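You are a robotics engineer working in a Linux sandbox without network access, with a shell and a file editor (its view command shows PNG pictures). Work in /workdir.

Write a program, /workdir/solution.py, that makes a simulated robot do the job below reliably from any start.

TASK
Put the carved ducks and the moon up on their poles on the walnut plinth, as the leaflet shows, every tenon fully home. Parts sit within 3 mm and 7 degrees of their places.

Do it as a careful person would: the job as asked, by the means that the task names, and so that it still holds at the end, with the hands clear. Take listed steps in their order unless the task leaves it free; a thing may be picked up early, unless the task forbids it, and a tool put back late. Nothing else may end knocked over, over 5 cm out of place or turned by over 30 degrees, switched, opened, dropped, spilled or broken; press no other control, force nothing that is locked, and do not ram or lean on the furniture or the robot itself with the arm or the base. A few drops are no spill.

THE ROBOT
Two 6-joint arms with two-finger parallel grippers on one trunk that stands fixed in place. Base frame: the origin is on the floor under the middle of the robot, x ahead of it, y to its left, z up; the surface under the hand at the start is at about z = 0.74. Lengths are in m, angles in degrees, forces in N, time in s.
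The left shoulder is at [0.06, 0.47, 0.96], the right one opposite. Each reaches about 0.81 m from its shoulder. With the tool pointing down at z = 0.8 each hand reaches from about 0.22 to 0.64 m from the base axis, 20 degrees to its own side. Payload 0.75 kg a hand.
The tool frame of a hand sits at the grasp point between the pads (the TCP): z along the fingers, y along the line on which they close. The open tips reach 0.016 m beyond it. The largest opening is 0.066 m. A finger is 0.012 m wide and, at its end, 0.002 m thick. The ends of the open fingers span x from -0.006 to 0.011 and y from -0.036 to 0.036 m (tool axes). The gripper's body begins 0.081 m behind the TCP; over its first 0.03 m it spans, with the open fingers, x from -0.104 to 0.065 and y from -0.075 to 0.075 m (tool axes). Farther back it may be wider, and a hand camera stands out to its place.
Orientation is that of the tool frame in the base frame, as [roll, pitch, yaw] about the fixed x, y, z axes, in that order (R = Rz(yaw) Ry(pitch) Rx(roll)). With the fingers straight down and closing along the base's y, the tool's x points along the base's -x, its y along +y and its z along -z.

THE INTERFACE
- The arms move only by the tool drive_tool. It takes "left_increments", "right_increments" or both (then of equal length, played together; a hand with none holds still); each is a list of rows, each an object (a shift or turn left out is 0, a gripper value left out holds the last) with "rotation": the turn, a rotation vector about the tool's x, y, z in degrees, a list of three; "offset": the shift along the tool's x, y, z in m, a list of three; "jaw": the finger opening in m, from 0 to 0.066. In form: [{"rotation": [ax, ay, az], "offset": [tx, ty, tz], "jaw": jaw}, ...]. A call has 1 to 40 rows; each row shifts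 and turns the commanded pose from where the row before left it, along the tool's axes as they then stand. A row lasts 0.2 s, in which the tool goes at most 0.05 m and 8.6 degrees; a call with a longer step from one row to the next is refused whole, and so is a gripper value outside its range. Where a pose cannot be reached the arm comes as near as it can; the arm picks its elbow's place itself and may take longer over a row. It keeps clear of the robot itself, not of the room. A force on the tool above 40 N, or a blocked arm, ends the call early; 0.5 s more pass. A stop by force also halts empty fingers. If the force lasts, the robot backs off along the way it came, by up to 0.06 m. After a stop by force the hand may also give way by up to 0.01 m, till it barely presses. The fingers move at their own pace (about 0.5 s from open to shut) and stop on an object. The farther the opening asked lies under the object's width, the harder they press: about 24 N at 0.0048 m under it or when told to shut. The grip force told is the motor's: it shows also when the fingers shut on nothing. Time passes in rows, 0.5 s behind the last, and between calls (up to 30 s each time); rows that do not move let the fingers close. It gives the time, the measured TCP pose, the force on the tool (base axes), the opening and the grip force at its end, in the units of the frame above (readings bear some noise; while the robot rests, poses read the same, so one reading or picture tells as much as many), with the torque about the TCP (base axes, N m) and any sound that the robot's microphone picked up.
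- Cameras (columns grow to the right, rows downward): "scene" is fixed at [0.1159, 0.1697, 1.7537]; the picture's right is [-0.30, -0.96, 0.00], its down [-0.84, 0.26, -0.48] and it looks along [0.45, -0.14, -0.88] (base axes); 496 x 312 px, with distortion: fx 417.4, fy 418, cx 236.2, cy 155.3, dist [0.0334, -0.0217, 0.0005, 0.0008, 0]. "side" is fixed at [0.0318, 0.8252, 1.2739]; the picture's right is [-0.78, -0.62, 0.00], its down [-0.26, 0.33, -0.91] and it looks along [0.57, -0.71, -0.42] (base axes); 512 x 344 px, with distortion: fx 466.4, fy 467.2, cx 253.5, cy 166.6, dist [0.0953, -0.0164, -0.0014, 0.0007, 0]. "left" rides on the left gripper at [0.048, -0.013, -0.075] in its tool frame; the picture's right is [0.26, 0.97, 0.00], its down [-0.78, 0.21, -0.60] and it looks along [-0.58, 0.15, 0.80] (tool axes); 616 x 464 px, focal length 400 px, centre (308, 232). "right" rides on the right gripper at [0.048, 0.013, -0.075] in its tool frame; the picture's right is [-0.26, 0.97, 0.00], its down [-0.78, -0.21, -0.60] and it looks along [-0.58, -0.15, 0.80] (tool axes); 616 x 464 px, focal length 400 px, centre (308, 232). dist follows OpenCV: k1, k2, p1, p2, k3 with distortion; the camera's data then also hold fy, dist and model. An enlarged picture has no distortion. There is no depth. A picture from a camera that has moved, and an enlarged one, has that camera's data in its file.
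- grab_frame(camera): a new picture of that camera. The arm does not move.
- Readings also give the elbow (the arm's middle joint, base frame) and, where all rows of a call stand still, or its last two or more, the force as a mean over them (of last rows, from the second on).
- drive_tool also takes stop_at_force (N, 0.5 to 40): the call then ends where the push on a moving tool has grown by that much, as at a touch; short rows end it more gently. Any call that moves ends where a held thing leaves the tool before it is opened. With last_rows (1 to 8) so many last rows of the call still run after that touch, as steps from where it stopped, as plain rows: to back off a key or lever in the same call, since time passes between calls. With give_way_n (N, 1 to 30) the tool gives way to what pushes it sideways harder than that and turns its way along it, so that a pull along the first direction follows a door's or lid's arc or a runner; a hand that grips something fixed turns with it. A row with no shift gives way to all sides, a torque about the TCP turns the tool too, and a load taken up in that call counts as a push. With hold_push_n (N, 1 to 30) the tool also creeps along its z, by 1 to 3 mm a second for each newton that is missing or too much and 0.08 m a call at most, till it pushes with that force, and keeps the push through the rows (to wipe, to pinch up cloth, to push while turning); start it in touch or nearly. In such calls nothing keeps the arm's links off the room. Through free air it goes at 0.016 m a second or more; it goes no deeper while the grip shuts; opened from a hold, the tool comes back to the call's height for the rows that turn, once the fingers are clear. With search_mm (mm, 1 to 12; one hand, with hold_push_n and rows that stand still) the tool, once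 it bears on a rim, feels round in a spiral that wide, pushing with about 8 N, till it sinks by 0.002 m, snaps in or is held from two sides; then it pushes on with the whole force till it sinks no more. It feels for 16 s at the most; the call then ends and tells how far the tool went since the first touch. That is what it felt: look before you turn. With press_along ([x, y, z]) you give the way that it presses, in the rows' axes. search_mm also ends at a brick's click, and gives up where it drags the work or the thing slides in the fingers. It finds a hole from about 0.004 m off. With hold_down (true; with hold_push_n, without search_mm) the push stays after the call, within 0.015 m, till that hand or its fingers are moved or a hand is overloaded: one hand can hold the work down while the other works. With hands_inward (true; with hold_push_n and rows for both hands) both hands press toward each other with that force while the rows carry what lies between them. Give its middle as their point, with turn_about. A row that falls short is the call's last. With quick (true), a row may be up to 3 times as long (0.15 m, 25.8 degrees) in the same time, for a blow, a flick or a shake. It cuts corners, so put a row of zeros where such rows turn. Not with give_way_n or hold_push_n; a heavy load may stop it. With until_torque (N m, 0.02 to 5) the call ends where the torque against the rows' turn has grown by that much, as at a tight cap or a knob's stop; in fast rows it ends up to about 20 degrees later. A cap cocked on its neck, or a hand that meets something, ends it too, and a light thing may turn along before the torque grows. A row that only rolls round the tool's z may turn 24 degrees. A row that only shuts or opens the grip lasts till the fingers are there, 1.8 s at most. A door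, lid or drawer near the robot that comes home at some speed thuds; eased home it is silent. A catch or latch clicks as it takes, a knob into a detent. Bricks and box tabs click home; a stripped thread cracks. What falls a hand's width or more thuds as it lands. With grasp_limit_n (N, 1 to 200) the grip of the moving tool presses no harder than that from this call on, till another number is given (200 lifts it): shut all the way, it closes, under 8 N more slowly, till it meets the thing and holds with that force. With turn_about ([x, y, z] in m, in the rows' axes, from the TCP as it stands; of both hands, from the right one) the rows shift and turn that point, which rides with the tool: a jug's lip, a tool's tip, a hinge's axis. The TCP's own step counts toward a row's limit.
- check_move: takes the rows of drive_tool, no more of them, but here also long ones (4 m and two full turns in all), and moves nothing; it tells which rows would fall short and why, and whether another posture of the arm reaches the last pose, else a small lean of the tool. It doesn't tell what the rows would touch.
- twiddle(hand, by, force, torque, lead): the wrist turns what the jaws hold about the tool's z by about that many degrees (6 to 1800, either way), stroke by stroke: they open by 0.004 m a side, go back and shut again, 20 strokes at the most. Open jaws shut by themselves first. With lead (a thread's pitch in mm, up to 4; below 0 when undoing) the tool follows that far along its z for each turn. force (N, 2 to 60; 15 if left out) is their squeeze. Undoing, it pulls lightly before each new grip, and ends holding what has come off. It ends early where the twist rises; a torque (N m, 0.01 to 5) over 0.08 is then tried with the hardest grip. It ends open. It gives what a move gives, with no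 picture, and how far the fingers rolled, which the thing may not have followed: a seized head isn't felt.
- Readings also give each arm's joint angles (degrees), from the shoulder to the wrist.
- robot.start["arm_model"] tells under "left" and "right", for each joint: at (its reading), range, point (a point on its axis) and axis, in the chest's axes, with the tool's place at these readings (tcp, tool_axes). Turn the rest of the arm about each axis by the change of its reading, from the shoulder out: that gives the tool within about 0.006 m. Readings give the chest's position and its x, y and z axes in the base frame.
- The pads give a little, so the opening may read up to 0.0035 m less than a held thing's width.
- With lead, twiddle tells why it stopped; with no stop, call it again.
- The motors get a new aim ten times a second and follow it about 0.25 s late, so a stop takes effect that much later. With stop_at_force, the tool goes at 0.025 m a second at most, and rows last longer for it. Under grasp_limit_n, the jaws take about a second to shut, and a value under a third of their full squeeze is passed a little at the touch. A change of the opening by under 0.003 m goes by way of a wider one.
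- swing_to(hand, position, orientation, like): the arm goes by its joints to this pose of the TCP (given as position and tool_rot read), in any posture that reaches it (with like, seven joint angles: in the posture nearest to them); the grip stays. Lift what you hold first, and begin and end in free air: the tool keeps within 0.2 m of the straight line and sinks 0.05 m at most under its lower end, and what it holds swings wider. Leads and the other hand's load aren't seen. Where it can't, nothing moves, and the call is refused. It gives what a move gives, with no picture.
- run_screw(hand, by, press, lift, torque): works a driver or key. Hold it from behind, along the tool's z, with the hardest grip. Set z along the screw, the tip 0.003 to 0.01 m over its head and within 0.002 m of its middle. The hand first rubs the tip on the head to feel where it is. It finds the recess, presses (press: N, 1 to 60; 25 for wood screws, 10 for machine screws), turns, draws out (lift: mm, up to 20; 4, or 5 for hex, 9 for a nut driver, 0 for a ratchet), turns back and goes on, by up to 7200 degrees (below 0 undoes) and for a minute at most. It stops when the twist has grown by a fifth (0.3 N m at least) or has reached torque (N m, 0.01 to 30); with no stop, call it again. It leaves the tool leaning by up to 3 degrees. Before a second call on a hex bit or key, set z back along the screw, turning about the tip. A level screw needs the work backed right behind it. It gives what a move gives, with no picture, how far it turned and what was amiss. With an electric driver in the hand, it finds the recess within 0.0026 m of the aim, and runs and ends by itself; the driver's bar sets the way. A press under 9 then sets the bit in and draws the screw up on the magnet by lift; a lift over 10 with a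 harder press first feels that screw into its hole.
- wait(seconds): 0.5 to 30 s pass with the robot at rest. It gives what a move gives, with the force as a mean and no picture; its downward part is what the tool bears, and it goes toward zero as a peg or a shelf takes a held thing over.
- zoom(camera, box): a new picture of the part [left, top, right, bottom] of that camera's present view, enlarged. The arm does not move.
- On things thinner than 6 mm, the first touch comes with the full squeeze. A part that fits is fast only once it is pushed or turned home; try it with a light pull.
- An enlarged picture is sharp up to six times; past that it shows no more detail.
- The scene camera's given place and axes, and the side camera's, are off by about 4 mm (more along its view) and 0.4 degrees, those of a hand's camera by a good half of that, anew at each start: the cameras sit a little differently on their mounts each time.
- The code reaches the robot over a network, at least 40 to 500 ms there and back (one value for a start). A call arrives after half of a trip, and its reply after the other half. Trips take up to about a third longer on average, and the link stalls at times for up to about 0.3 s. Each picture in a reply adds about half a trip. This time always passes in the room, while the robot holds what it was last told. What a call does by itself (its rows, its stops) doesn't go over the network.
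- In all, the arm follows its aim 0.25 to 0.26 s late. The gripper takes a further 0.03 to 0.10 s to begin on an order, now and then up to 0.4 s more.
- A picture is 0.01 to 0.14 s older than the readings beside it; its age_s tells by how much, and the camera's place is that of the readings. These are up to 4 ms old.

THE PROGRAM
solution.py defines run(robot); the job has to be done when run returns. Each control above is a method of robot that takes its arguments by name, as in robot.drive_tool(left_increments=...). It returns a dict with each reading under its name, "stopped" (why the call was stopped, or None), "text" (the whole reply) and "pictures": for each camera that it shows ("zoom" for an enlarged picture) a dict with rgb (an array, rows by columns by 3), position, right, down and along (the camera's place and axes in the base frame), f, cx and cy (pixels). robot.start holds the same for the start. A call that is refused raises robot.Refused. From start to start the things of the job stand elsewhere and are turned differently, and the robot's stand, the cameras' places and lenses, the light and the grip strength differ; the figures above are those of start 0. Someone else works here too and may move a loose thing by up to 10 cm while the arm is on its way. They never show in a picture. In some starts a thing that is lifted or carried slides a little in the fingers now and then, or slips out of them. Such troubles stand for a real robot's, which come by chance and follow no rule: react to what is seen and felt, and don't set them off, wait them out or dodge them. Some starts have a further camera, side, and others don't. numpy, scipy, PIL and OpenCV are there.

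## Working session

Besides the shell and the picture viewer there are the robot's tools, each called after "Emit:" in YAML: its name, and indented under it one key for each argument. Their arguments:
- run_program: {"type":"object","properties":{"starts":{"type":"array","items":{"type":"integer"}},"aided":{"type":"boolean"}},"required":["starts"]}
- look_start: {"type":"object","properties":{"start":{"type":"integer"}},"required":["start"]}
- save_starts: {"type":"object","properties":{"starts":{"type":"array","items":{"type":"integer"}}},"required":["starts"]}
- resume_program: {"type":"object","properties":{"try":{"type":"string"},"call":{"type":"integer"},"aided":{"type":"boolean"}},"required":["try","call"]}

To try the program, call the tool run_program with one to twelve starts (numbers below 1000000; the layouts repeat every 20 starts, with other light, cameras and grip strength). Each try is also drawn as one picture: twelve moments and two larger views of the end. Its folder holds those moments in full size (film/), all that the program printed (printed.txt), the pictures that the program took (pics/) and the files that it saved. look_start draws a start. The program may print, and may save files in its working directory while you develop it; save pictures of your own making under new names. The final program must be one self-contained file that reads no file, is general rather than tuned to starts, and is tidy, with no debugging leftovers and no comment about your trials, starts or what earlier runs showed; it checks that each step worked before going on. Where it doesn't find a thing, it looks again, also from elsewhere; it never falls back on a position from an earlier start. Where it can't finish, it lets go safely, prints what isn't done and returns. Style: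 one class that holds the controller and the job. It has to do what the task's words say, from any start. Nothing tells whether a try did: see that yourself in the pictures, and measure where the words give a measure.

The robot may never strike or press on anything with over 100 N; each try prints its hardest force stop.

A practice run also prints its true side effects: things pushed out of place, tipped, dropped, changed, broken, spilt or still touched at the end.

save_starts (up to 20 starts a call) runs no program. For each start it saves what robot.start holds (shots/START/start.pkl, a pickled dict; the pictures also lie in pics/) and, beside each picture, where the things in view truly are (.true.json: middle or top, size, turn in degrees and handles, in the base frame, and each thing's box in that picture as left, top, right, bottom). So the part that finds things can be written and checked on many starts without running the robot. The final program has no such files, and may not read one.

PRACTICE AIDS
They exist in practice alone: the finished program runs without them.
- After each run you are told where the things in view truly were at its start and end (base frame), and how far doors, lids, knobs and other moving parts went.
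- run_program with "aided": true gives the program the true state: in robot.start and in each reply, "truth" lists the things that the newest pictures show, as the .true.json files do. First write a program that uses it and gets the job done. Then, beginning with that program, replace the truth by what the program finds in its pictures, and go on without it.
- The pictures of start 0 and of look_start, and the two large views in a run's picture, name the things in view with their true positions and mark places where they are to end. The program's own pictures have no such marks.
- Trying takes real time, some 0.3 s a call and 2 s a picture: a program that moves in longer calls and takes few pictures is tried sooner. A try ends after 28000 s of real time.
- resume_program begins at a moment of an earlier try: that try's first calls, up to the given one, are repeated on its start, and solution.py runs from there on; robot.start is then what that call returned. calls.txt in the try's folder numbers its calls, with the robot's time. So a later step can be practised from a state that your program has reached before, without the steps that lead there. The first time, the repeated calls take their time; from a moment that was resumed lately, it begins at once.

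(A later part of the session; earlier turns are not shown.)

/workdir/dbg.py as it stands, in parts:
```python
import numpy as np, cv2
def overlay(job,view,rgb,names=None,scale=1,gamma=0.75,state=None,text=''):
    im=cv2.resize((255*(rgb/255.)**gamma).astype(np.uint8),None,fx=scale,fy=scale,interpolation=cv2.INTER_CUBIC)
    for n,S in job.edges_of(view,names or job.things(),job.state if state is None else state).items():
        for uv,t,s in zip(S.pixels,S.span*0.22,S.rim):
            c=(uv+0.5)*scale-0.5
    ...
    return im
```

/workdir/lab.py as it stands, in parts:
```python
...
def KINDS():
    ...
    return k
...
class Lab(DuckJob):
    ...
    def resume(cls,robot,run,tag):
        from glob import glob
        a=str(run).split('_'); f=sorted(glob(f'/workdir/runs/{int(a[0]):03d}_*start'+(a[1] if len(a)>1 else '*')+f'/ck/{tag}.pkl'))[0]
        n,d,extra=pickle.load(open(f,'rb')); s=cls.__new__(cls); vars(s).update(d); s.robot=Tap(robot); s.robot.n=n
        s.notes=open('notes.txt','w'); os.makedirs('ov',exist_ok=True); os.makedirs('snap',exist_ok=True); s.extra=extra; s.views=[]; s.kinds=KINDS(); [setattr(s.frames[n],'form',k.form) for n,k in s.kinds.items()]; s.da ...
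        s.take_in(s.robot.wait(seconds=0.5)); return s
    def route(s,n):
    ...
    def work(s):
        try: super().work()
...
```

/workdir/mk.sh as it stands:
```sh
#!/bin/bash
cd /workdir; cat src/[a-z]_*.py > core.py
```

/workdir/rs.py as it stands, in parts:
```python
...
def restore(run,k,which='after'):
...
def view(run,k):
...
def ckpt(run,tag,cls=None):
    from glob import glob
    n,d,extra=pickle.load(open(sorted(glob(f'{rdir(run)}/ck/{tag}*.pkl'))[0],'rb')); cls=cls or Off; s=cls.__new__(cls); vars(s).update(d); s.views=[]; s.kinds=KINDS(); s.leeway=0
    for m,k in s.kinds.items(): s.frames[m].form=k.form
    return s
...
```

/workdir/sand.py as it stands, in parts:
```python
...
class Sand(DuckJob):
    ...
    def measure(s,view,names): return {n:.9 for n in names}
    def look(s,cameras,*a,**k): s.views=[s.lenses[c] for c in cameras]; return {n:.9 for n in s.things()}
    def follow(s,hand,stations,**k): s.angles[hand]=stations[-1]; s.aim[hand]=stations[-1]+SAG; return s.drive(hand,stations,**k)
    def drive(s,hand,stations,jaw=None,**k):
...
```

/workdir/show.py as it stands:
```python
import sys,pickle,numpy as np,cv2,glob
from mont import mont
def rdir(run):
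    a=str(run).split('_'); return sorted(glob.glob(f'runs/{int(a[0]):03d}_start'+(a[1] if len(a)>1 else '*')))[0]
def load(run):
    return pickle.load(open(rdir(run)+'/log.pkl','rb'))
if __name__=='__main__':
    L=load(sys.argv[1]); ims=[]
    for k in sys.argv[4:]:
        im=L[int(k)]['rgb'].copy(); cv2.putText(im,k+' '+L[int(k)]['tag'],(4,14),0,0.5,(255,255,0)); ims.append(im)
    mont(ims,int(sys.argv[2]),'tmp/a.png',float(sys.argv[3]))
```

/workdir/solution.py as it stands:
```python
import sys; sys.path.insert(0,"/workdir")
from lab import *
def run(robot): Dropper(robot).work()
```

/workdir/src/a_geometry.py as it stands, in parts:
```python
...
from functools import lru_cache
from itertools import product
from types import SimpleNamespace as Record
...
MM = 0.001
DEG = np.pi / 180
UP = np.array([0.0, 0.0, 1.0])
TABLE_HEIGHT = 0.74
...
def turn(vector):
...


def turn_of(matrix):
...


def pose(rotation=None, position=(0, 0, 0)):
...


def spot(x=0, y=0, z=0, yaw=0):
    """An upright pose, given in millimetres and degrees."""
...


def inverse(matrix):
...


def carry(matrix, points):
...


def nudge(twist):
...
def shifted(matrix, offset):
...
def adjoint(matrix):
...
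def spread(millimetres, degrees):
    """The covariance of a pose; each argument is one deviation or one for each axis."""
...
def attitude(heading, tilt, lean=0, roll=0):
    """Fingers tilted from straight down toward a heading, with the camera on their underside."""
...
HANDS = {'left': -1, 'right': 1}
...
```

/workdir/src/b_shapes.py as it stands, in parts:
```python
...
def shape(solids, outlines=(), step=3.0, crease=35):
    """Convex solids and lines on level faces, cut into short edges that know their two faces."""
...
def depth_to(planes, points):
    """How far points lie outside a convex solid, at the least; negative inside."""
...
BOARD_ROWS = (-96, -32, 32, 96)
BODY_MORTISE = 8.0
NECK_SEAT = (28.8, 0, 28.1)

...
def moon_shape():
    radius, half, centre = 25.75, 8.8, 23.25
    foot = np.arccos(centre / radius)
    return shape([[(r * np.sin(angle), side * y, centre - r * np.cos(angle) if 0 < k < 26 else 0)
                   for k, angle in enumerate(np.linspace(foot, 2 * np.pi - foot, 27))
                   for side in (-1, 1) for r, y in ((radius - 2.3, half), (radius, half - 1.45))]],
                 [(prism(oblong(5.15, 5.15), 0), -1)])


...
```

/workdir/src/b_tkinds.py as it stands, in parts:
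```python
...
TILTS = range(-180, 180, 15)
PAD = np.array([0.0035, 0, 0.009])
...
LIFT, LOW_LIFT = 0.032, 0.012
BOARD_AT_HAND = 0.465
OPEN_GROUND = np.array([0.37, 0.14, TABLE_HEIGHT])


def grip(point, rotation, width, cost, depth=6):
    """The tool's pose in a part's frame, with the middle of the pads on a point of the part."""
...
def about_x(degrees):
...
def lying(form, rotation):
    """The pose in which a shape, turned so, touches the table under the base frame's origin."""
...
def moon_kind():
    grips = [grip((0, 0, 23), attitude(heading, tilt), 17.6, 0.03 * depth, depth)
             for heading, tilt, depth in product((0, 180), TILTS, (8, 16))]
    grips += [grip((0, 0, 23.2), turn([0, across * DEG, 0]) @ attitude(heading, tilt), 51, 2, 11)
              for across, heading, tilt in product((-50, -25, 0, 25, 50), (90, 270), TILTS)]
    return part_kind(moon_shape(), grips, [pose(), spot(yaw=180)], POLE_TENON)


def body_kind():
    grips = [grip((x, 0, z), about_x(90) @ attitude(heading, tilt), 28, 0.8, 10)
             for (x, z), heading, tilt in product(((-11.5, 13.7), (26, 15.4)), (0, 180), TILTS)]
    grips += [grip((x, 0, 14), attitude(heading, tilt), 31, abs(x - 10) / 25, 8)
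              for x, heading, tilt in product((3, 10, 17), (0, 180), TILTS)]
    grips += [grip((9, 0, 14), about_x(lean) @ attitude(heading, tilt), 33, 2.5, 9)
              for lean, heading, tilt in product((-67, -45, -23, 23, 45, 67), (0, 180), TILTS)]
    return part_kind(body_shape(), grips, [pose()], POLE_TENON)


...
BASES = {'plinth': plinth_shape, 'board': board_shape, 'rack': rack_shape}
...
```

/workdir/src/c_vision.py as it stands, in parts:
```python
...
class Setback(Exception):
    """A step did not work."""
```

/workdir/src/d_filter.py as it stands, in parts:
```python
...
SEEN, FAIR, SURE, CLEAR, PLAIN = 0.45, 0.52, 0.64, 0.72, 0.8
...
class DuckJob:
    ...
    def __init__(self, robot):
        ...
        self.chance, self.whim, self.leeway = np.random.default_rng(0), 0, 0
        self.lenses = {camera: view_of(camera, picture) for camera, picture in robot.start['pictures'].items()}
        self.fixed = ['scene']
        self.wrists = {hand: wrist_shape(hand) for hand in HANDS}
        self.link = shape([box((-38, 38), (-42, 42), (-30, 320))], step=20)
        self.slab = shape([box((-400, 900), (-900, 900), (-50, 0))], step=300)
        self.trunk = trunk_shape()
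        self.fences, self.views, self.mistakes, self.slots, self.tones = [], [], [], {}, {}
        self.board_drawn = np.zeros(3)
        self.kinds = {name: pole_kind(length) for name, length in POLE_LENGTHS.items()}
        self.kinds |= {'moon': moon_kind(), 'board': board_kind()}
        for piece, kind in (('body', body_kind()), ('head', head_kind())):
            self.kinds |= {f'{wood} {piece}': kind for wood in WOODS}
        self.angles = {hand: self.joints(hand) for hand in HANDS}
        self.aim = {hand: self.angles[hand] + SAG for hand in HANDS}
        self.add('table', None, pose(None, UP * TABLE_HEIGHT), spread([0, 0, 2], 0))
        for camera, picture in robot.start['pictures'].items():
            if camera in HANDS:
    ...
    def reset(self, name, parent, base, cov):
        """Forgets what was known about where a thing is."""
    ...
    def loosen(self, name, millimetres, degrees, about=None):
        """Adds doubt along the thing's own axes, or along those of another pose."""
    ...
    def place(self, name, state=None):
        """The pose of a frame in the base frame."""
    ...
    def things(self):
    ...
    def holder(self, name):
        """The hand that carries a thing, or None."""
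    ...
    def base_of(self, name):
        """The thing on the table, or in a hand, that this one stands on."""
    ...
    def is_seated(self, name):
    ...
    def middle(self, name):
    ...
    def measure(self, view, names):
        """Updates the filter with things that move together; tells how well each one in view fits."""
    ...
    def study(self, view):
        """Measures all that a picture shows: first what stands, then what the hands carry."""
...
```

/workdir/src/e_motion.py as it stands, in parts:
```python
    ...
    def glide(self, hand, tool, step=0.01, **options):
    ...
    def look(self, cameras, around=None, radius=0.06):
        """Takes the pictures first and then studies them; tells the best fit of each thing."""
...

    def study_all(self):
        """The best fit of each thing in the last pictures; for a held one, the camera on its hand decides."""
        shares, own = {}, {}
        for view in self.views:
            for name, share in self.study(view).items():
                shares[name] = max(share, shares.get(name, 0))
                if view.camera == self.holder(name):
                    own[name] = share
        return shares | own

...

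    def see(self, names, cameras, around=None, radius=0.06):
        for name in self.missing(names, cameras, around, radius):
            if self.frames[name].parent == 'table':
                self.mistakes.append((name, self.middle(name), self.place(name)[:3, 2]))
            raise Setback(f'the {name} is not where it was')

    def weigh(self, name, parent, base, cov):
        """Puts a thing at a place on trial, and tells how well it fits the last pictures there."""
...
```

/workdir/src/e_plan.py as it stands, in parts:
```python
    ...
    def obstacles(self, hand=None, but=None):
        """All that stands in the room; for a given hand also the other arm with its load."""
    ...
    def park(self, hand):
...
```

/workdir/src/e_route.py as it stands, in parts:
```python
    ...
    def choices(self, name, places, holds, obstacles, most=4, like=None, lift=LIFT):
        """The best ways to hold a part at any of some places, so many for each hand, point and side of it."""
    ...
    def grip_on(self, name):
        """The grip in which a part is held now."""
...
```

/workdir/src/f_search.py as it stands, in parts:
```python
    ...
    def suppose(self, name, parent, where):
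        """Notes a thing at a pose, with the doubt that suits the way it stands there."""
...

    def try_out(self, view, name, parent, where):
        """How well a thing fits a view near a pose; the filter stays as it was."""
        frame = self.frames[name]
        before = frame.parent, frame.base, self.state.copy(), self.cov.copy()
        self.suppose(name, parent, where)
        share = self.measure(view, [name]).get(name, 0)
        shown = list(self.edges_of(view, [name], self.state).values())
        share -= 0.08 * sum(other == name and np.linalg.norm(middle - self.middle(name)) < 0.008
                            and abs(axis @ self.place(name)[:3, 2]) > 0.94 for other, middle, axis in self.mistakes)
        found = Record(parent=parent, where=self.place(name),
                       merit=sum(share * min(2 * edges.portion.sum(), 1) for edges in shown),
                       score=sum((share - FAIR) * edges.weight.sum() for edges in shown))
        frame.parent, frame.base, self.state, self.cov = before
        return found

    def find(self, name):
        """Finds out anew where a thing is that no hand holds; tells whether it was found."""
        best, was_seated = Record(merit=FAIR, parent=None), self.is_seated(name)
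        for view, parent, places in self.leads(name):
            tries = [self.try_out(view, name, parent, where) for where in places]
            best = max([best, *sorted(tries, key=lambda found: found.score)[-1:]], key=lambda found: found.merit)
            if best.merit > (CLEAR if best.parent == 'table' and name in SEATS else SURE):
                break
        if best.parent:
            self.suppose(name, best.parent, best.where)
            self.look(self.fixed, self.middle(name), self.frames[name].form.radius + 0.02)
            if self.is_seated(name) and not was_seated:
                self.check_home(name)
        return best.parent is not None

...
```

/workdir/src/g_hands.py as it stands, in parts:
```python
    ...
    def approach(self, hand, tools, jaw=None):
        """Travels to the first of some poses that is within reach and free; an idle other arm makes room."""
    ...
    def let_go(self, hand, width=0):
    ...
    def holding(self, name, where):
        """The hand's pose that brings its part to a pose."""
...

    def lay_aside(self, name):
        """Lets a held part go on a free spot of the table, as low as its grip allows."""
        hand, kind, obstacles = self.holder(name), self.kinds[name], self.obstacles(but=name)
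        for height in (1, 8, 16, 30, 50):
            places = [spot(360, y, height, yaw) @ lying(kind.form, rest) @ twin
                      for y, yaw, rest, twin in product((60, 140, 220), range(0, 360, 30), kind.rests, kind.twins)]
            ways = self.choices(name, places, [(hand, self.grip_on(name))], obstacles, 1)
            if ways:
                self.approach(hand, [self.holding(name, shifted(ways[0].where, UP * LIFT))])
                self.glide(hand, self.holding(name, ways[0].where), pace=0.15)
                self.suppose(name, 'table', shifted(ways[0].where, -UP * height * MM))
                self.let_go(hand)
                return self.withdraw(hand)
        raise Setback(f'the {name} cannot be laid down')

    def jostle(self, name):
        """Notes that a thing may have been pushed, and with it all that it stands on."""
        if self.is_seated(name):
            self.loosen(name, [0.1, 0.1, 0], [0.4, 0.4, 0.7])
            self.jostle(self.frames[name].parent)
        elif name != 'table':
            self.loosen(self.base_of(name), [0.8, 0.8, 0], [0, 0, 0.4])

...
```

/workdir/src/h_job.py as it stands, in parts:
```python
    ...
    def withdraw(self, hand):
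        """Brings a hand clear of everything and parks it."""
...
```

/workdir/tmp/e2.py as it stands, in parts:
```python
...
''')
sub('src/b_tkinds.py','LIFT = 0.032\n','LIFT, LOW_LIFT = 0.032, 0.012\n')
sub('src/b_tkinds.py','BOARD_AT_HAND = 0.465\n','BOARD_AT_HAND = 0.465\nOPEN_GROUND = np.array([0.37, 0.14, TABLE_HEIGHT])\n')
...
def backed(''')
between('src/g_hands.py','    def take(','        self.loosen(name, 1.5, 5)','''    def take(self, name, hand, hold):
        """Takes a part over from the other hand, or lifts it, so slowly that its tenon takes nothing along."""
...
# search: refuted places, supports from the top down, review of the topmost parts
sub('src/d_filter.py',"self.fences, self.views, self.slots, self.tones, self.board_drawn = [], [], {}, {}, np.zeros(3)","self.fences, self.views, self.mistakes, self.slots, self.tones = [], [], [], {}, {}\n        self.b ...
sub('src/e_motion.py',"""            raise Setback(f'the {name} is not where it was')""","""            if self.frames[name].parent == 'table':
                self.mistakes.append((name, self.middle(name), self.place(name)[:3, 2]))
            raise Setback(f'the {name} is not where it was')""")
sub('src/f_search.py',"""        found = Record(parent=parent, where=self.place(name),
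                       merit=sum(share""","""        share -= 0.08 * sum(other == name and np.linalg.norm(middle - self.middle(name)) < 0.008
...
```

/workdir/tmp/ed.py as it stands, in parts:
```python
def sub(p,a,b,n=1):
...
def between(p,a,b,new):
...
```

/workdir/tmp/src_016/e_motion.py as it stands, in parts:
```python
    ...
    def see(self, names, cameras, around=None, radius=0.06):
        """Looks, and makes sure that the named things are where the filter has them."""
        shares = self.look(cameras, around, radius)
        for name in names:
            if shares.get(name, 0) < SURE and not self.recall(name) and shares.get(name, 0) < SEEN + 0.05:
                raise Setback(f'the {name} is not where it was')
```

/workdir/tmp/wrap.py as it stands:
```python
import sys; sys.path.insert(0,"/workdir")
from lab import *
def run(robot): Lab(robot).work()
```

```bash
cd /workdir; python3 - <<'E'
from ed import *
between('src/e_motion.py','    def study_all(self):','    def see(self','''    def agreement(self, name, results):
        """How well a thing fits some views: the best one; if it is held, those of the hands, its own foremost."""
        hand = self.holder(name)
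        shares = {view.camera: found[name] for view, found in results if name in found}
        near = [shares[camera] for camera in (hand, *HANDS) if camera in shares]
        return np.mean(near) if hand and near else max(shares.values(), default=0)

    def study_all(self):
        results = [(view, self.study(view)) for view in self.views]
        return {name: self.agreement(name, results) for name in self.things()}

    def recall(self, name, share):
        """Seeks a thing that fits poorly near its known place in the last pictures; tells how well it fits then."""
        hand, base = self.holder(name), self.base_of(name)
        orders = [[view] for view in self.views]
        if hand:
            pads, near = self.place(hand) @ pose(None, PAD), [view for view in self.views if view.camera in HANDS]
            trials = [(base, 3, 8, pads), (base, [7, 1, 7], [5, 22, 5], pads), (base, 4, 20, pads)]
            orders = list(permutations(near))
        else:
            trials = [(base, [8, 8, 0], [0, 0, 6], None)] if base in BASES else []
            if name != base or not trials:
                trials.append((name, 0.3, 1.5, None) if self.is_seated(name)
                              else (name, [6, 6, 2], [4, 4, 6], pose(None, self.middle(name))))
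        before = best = self.state, self.cov
        for (loose, *doubt), views in product(trials, orders):
            self.state, self.cov = before[0].copy(), before[1].copy()
            self.loosen(loose, *doubt)
            names = [other for other in self.things() if self.base_of(other) == base] if loose == base else [name]
            found = self.agreement(name, [(view, self.measure(view, names)) for view in views])
            if found > max(SURE, share + 0.04):
                share, best = found, (self.state, self.cov)
            if share > (PLAIN if hand else SURE):
                break
        self.state, self.cov = best
        if best is not before:
            self.study_all()
        return share

    def orient_moon(self):
        """Tells by the last pictures where the foot of the moon is, which is round but for that."""
        frame, hub = self.frames['moon'], pose(None, UP * MOON_CENTRE * MM)
        here, cov = frame.base @ nudge(self.state[frame.at]), adjoint(hub) @ spread(1, [2, 5, 2]) @ adjoint(hub).T
        bases = [here @ hub @ pose(turn([0, angle * DEG, 0])) @ inverse(hub) for angle in range(0, 360, 15)]
        scores = [self.weigh('moon', frame.parent, base, cov) + (base is bases[0]) for base in bases]
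        self.reset('moon', frame.parent, bases[np.argmax(scores)], cov)
        self.study_all()

    def missing(self, names, cameras, around=None, radius=0.06):
        """Looks, and tells which of the named things are not where the filter has them."""
        shares = self.look(cameras, around, radius)
        lacking = [name for name in names if shares[name] < (CLEAR if self.holder(name) else SURE)
                   and self.recall(name, shares[name]) < FAIR]
        if 'moon' in self.strays & set(names) - set(lacking) and not self.is_seated('moon'):
            self.orient_moon()
        return lacking

''')
sub('src/a_geometry.py','from itertools import product','from itertools import permutations, product')
sub('src/b_shapes.py',"BODY_MORTISE = 8.0\n","BODY_MORTISE, MOON_CENTRE = 8.0, 23.25\n")
sub('src/b_shapes.py',"""    radius, half, centre = 25.75, 8.8, 23.25
    foot = np.arccos(centre / radius)
    return shape([[(r * np.sin(angle), side * y, centre - r""","""    radius, half = 25.75, 8.8
    foot = np.arccos(MOON_CENTRE / radius)
    return shape([[(r * np.sin(angle), side * y, MOON_CENTRE - r""")
sub('src/d_filter.py',"        self.board_drawn = np.zeros(3)\n","        self.board_drawn, self.strays = np.zeros(3), set()\n")
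sub('src/f_search.py',"shares.get(name, 0) < SEEN","shares[name] < SEEN")
sub('src/f_search.py','''    def try_out(self''','''    def is_steady(self, name):
        """Whether a thing's weight falls between the points at which it touches what is around it."""
        points = carry(self.place(name), self.frames[name].form.points)
        touching = np.any([depth_to(planes, carry(inverse(where), points)) < 4 * MM
                           for form, where in self.obstacles(but=name) for planes in form.planes], axis=0)
        ways = np.array([turn(UP * angle * DEG)[0] for angle in range(0, 360, 30)])
        return touching.any() and ((points[touching] - points.mean(0)) @ ways.T).max(0).min() > -5 * MM

    def try_out(self''')
sub('src/f_search.py','''        found = Record(parent=parent''','''        share -= 0.2 * (share > FAIR and not self.is_steady(name))
        found = Record(parent=parent''')
sub('src/f_search.py','''            self.look(self.fixed, self.middle(name), self.frames[name].form.radius + 0.02)
''','''            self.strays |= {name} if best.parent == 'table' else set()
            self.missing([name], self.fixed, self.middle(name), self.frames[name].form.radius + 0.02)
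''')
between('src/g_hands.py','    def lay_aside(self','    def jostle','''    def lay_aside(self, name):
        """Lets a held part go on a free spot of the table, as low as its grip allows."""
        hand, kind, hold = self.holder(name), self.kinds[name], self.grip_on(name)
        resting = [turn(UP * yaw * DEG) @ rest @ twin[:3, :3]
                   for yaw, rest, twin in product(range(0, 360, 30), kind.rests, kind.twins)]
        hanging = [attitude(heading, tilt, 0, roll) @ hold.pose[:3, :3].T
                   for heading, tilt, roll in product(range(-90, 91, 30), (0, 30, 60), range(0, 360, 90))]
        for turns, height in ((resting, 1), (resting, 8), (resting, 16), (hanging, 2), (hanging, 20), (hanging, 45)):
            places = [spot(*point, height) @ lying(kind.form, rotation) for point, rotation in product(OPEN_SPOTS, turns)]
            for way in self.choices(name, places, [(hand, hold)], self.obstacles(but=name), 1)[:1]:
                self.approach(hand, [self.holding(name, shifted(way.where, UP * LIFT))])
                self.glide(hand, self.holding(name, way.where), pace=0.15)
                self.suppose(name, 'table', shifted(way.where, -UP * height * MM))
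                self.let_go(hand)
                return self.withdraw(hand)
        raise Setback(f'the {name} cannot be laid down')

''')
sub('src/b_tkinds.py',"OPEN_GROUND = np.array([0.37, 0.14, TABLE_HEIGHT])\n","OPEN_GROUND = np.array([0.37, 0.14, TABLE_HEIGHT])\nOPEN_SPOTS = ((350, 30), (360, 80), (360, 150), (360, 220))\n")
sub('src/b_tkinds.py',"""    grips = [grip((0, 0, 23), attitude(heading, tilt), 17.6, 0.03 * depth, depth)
             for heading, tilt, depth in product((0, 180), TILTS, (8, 16))]
""","""    grips = [grip((0, 0, 23), attitude(heading, tilt), 17.6, cost, depth)
             for heading, tilt, (depth, cost) in product((0, 180), TILTS, ((8, 0.2), (16, 0.5), (24, 1.5)))]
""")
between('src/b_tkinds.py',"    grips = [grip((x, 0, z), about_x(90)","    grips += [grip((9, 0, 14)","""    grips = [grip((x, 0, z), about_x(90) @ attitude(heading, tilt), 28, cost, 10)
             for (x, z, cost), heading, tilt in product(((-11.5, 13.7, 2.5), (26, 15.4, 0.8)), (0, 180), TILTS)]
    grips += [grip((x, 0, 14), attitude(heading, tilt), 31, abs(x - 10) / 25, 8)
              for x, heading, tilt in product((-3, 3, 10, 17, 22), (0, 180), TILTS)]
""")
sub('lab.py',"s.data=[]; s.leeway=0","s.data=[]; s.leeway=0; s.strays=getattr(s,'strays',set())")
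sub('rs.py',"s.kinds=KINDS(); s.leeway=0","s.kinds=KINDS(); s.leeway=0; s.strays=getattr(s,'strays',set())")
sub('sand.py',"return {n:.9 for n in s.things()}","return {n:.9 for n in s.things()}\n    def orient_moon(s): pass")
E
./mk.sh; time python3 t7.py 0 5 | cut -c1-150
```

```text
route middle pole 6.3s 2.5 left [ 0.  0. 85.] [ 0.   -0.87 -0.5 ] None
route longest pole 5.8s 1.9 left [ 0.  0. 88.] [-0.    0.5  -0.87] None
   travel left 2.6
route long pole 4.3s 0.9 left [ 0.  0. 43.] [ 0.   -0.5  -0.87] None
route pale body 5.8s 8.3 right [ 3  0 14] [ 0.   -0.26 -0.97] left
route moon 1.2s 1.8 left [ 0  0 23] [ 0.   -0.71 -0.71] None
route walnut body 4.0s 6.5 right [22  0 14] [-0.    0.26 -0.97] left
route short pole 4.1s 1.1 left [ 0.  0. 27.] [ 0.   -0.5  -0.87] None
route shortest pole 4.3s 1.4 left [ 0.  0. 35.] [-0.   -0.5  -0.87] None
route black body 7.0s 8.4 right [ 3  0 14] [-0.   -0.5  -0.87] left
route cherry body 5.2s 9.0 right [22  0 14] [ 0.  0. -1.] left
route pale head 4.4s 8.4 right [-1.  0. 40.] [-0.    0.5  -0.87] left
route cherry head 5.4s 6.8 right [-1.  0. 40.] [ 0.    0.5  -0.87] left
route walnut head 5.5s 7.4 right [-1.  0. 40.] [ 0.  0. -1.] left
route black head 2.6s 7.2 right [-1.  0. 40.] [ 0. -0. -1.] left
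All parts are home.
0 board [ 0.55 -0.15  0.74] 127s
route middle pole 5.6s 1.7 left [ 0.  0. 70.] [-0.    0.71 -0.71] None
route longest pole 5.3s 1.7 left [ 0.  0. 88.] [-0.    0.5  -0.87] None
route long pole 4.0s 0.9 left [ 0.  0. 43.] [ 0.   -0.5  -0.87] None
route pale body 7.2s 8.2 right [ 3  0 14] [ 0.   -0.26 -0.97] left
route moon 1.2s 1.8 left [ 0  0 23] [ 0.   -0.71 -0.71] None
route walnut body 3.6s 6.5 right [22  0 14] [-0.    0.26 -0.97] left
route short pole 3.5s 1.1 left [ 0.  0. 27.] [ 0.   -0.5  -0.87] None
route shortest pole 4.5s 1.5 left [ 0.  0. 35.] [-0.   -0.5  -0.87] None
route black body 6.1s 8.4 right [ 3  0 14] [-0.   -0.5  -0.87] left
route cherry body 3.9s 8.9 right [-3  0 14] [ 0. -0. -1.] left
route pale head 4.5s 8.7 right [-1.  0. 40.] [-0.    0.5  -0.87] left
route cherry head 5.2s 6.8 right [-1.  0. 40.] [ 0.    0.5  -0.87] left
route walnut head 4.7s 7.4 right [-1.  0. 40.] [ 0.  0. -1.] left
route black head 2.9s 7.3 right [-1.  0. 40.] [ 0. -0. -1.] left
All parts are home.
5 board [ 0.55 -0.15  0.74] 120s
real	4m9.817s
user	3m53.652s
sys	0m0.392s
```

```bash
cd /workdir; cat > t27.py <<'E'
"normal routes of chosen parts in the sandbox: t27.py PATTERN STARTS"
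from sand import *
import sys
def upto(j,name):
    for n,(sup,seat) in SEATS.items():
        if n==name: break
        j.reset(n,sup,seat,spread(0,0))
def drawn(j):
    W=j.place('board'); W[0,3]=BOARD_AT_HAND; j.reset('board','table',inverse(j.place('table'))@W,spread(0,0))
if __name__=='__main__':
  for st in sys.argv[2:]:
    j=Sand(int(st)); drawn(j); [j.park(h) for h in HANDS]
    for n in SEATS:
        if sys.argv[1] in n:
            upto(j,n); r=j.route(n); w=r.start; t=r.taker
            print(st,n,f'{r.cost:.1f}',w.hand,np.round(w.hold.point),(j.place(n)@w.hold.pose)[:3,2],f'{w.cost:.1f}',*(('->',t.hand,np.round(t.hold.point),'closing',t.hold.pose[:3,1].round(1),t.tool[:3,2],f'{t.cost:.1f}') if t else ()),flush=True)
E
time python3 t27.py body 0 3 6 9 13 17 | cut -c1-170
```

```text
0 pale body 8.4 right [ 3  0 14] [ 0.   -0.26 -0.97] 1.4 -> left [26.  0. 15.] closing [-0. -0. -1.] [ 0.98 -0.17  0.  ] 2.7
0 walnut body 6.5 right [22  0 14] [-0.    0.26 -0.97] 1.8 -> left [-3  0 14] closing [-0. -1.  0.] [ 0.08 -0.86 -0.5 ] 0.9
0 black body 8.4 right [ 3  0 14] [ 0.   -0.26 -0.97] 1.5 -> left [26.  0. 15.] closing [-0. -0. -1.] [ 0.98 -0.17  0.  ] 2.6
0 cherry body 9.2 right [-3  0 14] [ 0. -0. -1.] 1.5 -> left [26.  0. 15.] closing [-0. -0. -1.] [0.82 0.57 0.  ] 3.2
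3 pale body 8.4 right [ 3  0 14] [ 0.   -0.26 -0.97] 1.4 -> left [26.  0. 15.] closing [-0. -0. -1.] [ 0.95 -0.31  0.  ] 2.7
3 walnut body 6.5 right [22  0 14] [-0.    0.26 -0.97] 1.8 -> left [-3  0 14] closing [-0. -1.  0.] [-0.05 -0.86 -0.5 ] 0.9
3 black body 8.6 right [ 3  0 14] [ 0.   -0.26 -0.97] 1.5 -> left [26.  0. 15.] closing [-0. -0. -1.] [ 0.95 -0.31  0.  ] 2.7
3 cherry body 8.9 right [-3  0 14] [ 0. -0. -1.] 1.5 -> left [26.  0. 15.] closing [-0. -0. -1.] [0.89 0.45 0.  ] 2.9
6 pale body 8.4 right [ 3  0 14] [ 0.   -0.26 -0.97] 1.4 -> left [26.  0. 15.] closing [-0. -0. -1.] [ 0.97 -0.26  0.  ] 2.6
6 walnut body 6.5 right [22  0 14] [-0.    0.26 -0.97] 1.8 -> left [-3  0 14] closing [-0. -1.  0.] [-0.   -0.87 -0.5 ] 0.9
6 black body 8.5 right [ 3  0 14] [ 0.   -0.26 -0.97] 1.5 -> left [26.  0. 15.] closing [-0. -0. -1.] [ 0.97 -0.26  0.  ] 2.6
6 cherry body 9.0 right [-3  0 14] [ 0. -0. -1.] 1.5 -> left [26.  0. 15.] closing [-0. -0. -1.] [0.87 0.5  0.  ] 3.0
9 pale body 8.6 right [ 3  0 14] [ 0.   -0.26 -0.97] 1.4 -> left [26.  0. 15.] closing [-0. -0. -1.] [ 0.91 -0.41  0.  ] 2.8
9 walnut body 6.6 right [22  0 14] [-0.    0.26 -0.97] 1.8 -> left [-3  0 14] closing [-0. -1.  0.] [-0.14 -0.86 -0.5 ] 1.0
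9 black body 8.8 right [ 3  0 14] [ 0.   -0.26 -0.97] 1.5 -> left [26.  0. 15.] closing [-0. -0. -1.] [ 0.91 -0.41  0.  ] 2.9
9 cherry body 8.9 right [-3  0 14] [ 0. -0. -1.] 1.5 -> left [26.  0. 15.] closing [-0. -0. -1.] [0.93 0.36 0.  ] 2.8
13 pale body 8.3 right [ 3  0 14] [ 0.   -0.26 -0.97] 1.4 -> left [26.  0. 15.] closing [-0. -0. -1.] [ 0.99 -0.14  0.  ] 2.7
13 walnut body 6.5 right [22  0 14] [-0.    0.26 -0.97] 1.8 -> left [-3  0 14] closing [-0. -1.  0.] [ 0.11 -0.86 -0.5 ] 0.9
13 black body 8.4 right [ 3  0 14] [ 0.   -0.26 -0.97] 1.5 -> left [26.  0. 15.] closing [-0. -0. -1.] [ 0.99 -0.14  0.  ] 2.6
13 cherry body 9.2 right [-3  0 14] [ 0. -0. -1.] 1.5 -> left [26.  0. 15.] closing [-0. -0. -1.] [0.8 0.6 0. ] 3.2
17 pale body 8.6 right [ 3  0 14] [ 0.   -0.26 -0.97] 1.4 -> left [26.  0. 15.] closing [-0. -0. -1.] [ 0.92 -0.39  0.  ] 2.8
17 walnut body 6.6 right [22  0 14] [-0.    0.26 -0.97] 1.8 -> left [-3  0 14] closing [-0. -1.  0.] [-0.12 -0.86 -0.5 ] 1.0
17 black body 8.8 right [10  0 14] [-0.   -0.26 -0.97] 0.9 -> left [26.  0. 15.] closing [-0. -0. -1.] [ 0.37 -0.93  0.  ] 4.0
17 cherry body 8.9 right [ 3  0 14] [ 0.  0. -1.] 1.4 -> left [26.  0. 15.] closing [-0. -0. -1.] [0.93 0.37 0.  ] 2.9
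real	2m32.041s
user	2m22.378s
sys	0m0.366s
```

```bash
cd /workdir; for s in 43 52; do awk '/found moon True table/{f=1} f' runs/026_start$s/notes.txt | grep -E "pic .*moon|route|=====|in hand" | cut -c1-130 | head -22; done
```

```text
[407] ===== install moon t=700
[407] route moon 1.2s cost 3.9 left (0, 0, 23) [-0.07 -0.58 -0.81]
[411] pic 137 left f400 1.6s rack:79 moon:71 shortP:84 shortestP:83
[415] pic 138 left f400 1.1s rack:82 moon:75 shortP:84 shortestP:85
[426] pic 139 left f400 3.8s rack:80 shortestP:86 moon:75
[426] in hand [ 0.48  0.15 -0.19  0.26 -1.04  0.22] [1.37 0.24 0.52 0.32 3.37 0.26] 17.1 29.4
[426] route moon 0.0s cost 0.8 left None [-0.06 -0.59 -0.81]
[432] pic 140 right f400 2.4s plinth:90 rack:75 longestP:77 longP:72 shortP:74 shortestP:69 moon:85
[432] pic 141 left f400 3.3s plinth:87 board:81 middleP:80 longP:76 paleB:84 blackB:81 moon:75
[440] pic 142 right f1072 1.6s rack:86 longestP:87 longP:87 shortP:87 shortestP:83 moon:82
[440] pic 143 left f400 0.7s plinth:87 board:82 middleP:82 longP:85 paleB:87 blackB:78 moon:74
[440] pic 144 scene f2573 0.6s plinth:91 longestP:79 paleB:90 moon:71
[440] pic 145 side f2780 0.5s middleP:69 longestP:77 longP:78 paleB:75 moon:67
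[454] pic 146 right f1072 2.1s rack:88 longestP:86 longP:87 shortP:87 shortestP:84 moon:83
[454] pic 147 left f400 2.8s plinth:87 board:82 middleP:77 longP:88 paleB:84 blackB:79 moon:76
[462] pic 148 right f1077 1.4s rack:89 longestP:84 longP:87 shortP:84 shortestP:83 moon:82
[462] pic 149 left f400 1.0s plinth:88 board:83 middleP:79 longP:81 paleB:88 blackB:78 moon:75
[462] pic 150 scene f2566 0.5s plinth:91 longestP:78 paleB:90 moon:71
[462] pic 151 side f2780 1.0s middleP:68 longestP:74 longP:77 paleB:75 moon:68
[474] pic 152 right f1077 3.8s rack:81 longestP:26 longP:87 shortP:86 shortestP:84 moon:81
[474] pic 153 left f400 3.7s plinth:50 board:85 middleP:27 longP:68 paleB:44 blackB:66 moon:52
[474] pic 152 right f1077 2.0s rack:84 longestP:24 longP:84 shortP:85 shortestP:84 moon:56
[531] ===== install moon t=1045
[531] route moon 7.2s cost 10.7 left (0, 0, 23) [ 0.04  0.53 -0.85] -> right (0, 0, 23)
[535] pic 191 left f400 0.9s rack:87 moon:87
[539] pic 192 left f400 1.8s rack:83 moon:86
[555] pic 193 left f400 1.0s rack:76 moon:83
[555] in hand [ 0.16 -0.39  0.98 -0.75 -0.07 -0.7 ] [0.19 0.17 0.54 0.29 0.39 0.29] 17.5 31.3
[555] route moon 1.4s cost 10.9 left None [ 0.05  0.55 -0.84] -> right (0, 0, 23)
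[562] pic 194 right f400 0.6s moon:80
[562] pic 195 left f400 1.5s board:80 blackB:82 paleH:69 moon:83
[567] pic 196 right f400 0.3s moon:82
[567] pic 197 left f400 0.7s board:78 blackB:83 paleH:78 moon:84
[580] pic 198 right f400 0.3s moon:82
[580] pic 199 left f400 0.6s board:72 blackB:81 paleH:81 moon:87
[581] in hand [-1.31  0.13 -1.98  0.17  2.2  -0.33] [0.53 0.21 0.4  0.26 0.6  0.33] 17.3 31.6
[581] route moon 0.6s cost 10.3 right None [-0.05  1.   -0.03] -> left (0, 0, 23)
[587] pic 200 left f400 0.9s board:77 walnutB:78 cherryB:80 paleH:80 cherryH:88 walnutH:83 blackH:83 moon:79
[587] pic 201 right f400 0.4s moon:82
[592] pic 202 left f400 0.7s board:75 walnutB:80 cherryB:88 cherryH:88 walnutH:86 blackH:81 moon:83
[592] pic 203 right f400 0.4s moon:81
[607] pic 204 left f400 0.7s board:83 cherryB:84 paleH:83 cherryH:85 walnutH:85 blackH:81 moon:86
[607] pic 205 right f400 0.4s moon:78
[608] in hand [ 1.05 -0.23 -0.62  0.06 -1.64  0.73] [0.36 0.17 0.43 0.22 0.51 0.28] 17.0 30.9
```

```bash
cd /workdir; cat > t38.py <<'E'
from rs import *
for run,ks in (('26_43',[135,136]),('26_43',[137]),('26_43',[138]),('26_43',[139]),('26_43',[140,141]),('26_43',[142,143,144,145]),('26_52',[191]),('26_52',[193]),('26_52',[194,195]),('26_52',[200,201]),('26_52',[206,207])):
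    j,_=restore(run,ks[-1]); j.views=[view(run,k) for k in ks]; j.fences=[]; t=time.time(); W=j.place('moon'); st=j.is_steady('moon')
    S=[]; w=j.weigh
    j.weigh=lambda *a:(S.append(w(*a)),S[-1])[1]
    j.orient_moon(); print(run,ks,'steady',st,f'{time.time()-t:.1f}s',(turn_of(inverse(W)@j.place('moon'))/DEG).round(),np.round(np.array(S)-S[0]).astype(int))
j,_=restore('26_52',125); j.fences=[]; print(j.is_steady('pale body'),[ (n,j.is_steady(n)) for n in j.things()])
E
python3 t38.py
```

```text
26_43 [135, 136] steady True 4.5s [ -0. 142.   1.] [ 0  0 -4 -5 -4 -5 -6 -7 -4 16 16 -5 -7 -6 -7 -7 -6 -6 -8 -5 -2 -2 -1 -1]
26_43 [137] steady True 2.0s [  1. 142.   1.] [ 0  0  0  0 -1 -3  0 -1  3  7  3  1  1 -1 -2 -3 -2  0  0  0  0  0  0  0]
26_43 [138] steady True 1.9s [  0. 142.   0.] [ 0  0  0 -1 -1 -3  0 -1  1  5  2 -1 -2 -3 -4 -7 -2 -1  0  0  0  0  0  0]
26_43 [139] steady False 2.8s [  0. 144.  -0.] [ 0 -1  0  0 -1 -1 -2 -4  1  4  3 -1 -4 -2 -5 -4 -3  0 -1  0  0 -1  0  0]
26_43 [140, 141] steady False 6.7s [  0. 145.  -0.] [ 0  0  0 -1 -1 -1 -2  1  0  1  6 -4 -8 -3 -4 -1 -2 -3 -1 -2 -1  0  0 -1]
26_43 [142, 143, 144, 145] steady True 9.9s [  0. 146.  -0.] [ 0  0  0  0  0 -1  1  6  5 10 20  9  3  4 -4 -5 -3 -1 -5 -4  4  0 -1  1]
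26_52 [191] steady True 1.8s [ 0. -0. -0.] [  0  -5  -9  -8 -10 -10  -9  -9  -9  -9  -9  -9  -9  -9  -9  -9  -9 -10 -11 -11 -11 -10 -10  -7]
26_52 [193] steady False 3.2s [-0. -0.  0.] [  0  -7 -12 -11 -14 -14 -11  -8  -8  -7  -7  -8  -8  -7  -8  -7  -8  -6  -7  -8  -9  -4 -10  -8]
26_52 [194, 195] steady False 5.2s [ 0.  1. -0.] [  0  -9 -14 -12 -10 -14 -13 -15 -10 -10  -9 -12 -10  -9  -8  -9  -8  -7  -9  -8 -10  -5 -12 -11]
26_52 [200, 201] steady False 5.6s [ 0. -0. -0.] [  0  -5  -7 -13  -8 -12 -13 -11 -10 -13 -11 -10 -11  -8  -9  -8  -8  -9 -10 -10 -12 -10  -9  -4]
26_52 [206, 207] steady False 5.9s [ 0.  0. -0.] [  0  -5 -11  -8  -9  -6 -10  -8  -9 -10 -11  -9  -9  -8  -9  -9 -11  -8 -14 -16 -13 -13 -16 -10]
False [('plinth', np.True_), ('board', np.True_), ('rack', np.True_), ('middle pole', np.True_), ('longest pole', np.True_), ('long pole', np.True_), ('pale body', np.False_), ('moon', np.True_), ('walnut body', np.True_), ('short pole', np.True_), ('shortest pole', np.True_), ('black body', np.True_), ('cherry body', np.True_), ('pale head', np.True_), ('cherry head', np.True_), ('walnut head', np.True_), ('black head', np.True_)]
```

```bash
cd /workdir; cat tmp/wrap.py; cp tmp/wrap.py solution.py
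df -h /workdir | tail -1; du -sh runs
```

```text
/dev/vda        252G   11G   71G  13% /
8.4G	runs
cat: tmp/wrap.py: No such file or directory
cp: cannot stat 'tmp/wrap.py': No such file or directory
```

```bash
cd /workdir; cat solution.py; ls tmp | head -30; cat > wrap.py <<'E'
import sys
sys.path.insert(0,'/workdir')
from lab import *
def run(robot):
    Lab(robot).work()
E
cp wrap.py solution.py
```

```text
import sys; sys.path.insert(0,"/workdir")
from lab import *
def run(robot): Dropper(robot).work()
a.png
b.png
bodies.pkl
d0.txt
ed.py
grip.pkl
head.png
heads.pkl
hull.py
moon.png
moons.pkl
o0.txt
p1.txt
p2.txt
src_016
src_019
th_body.pkl
```

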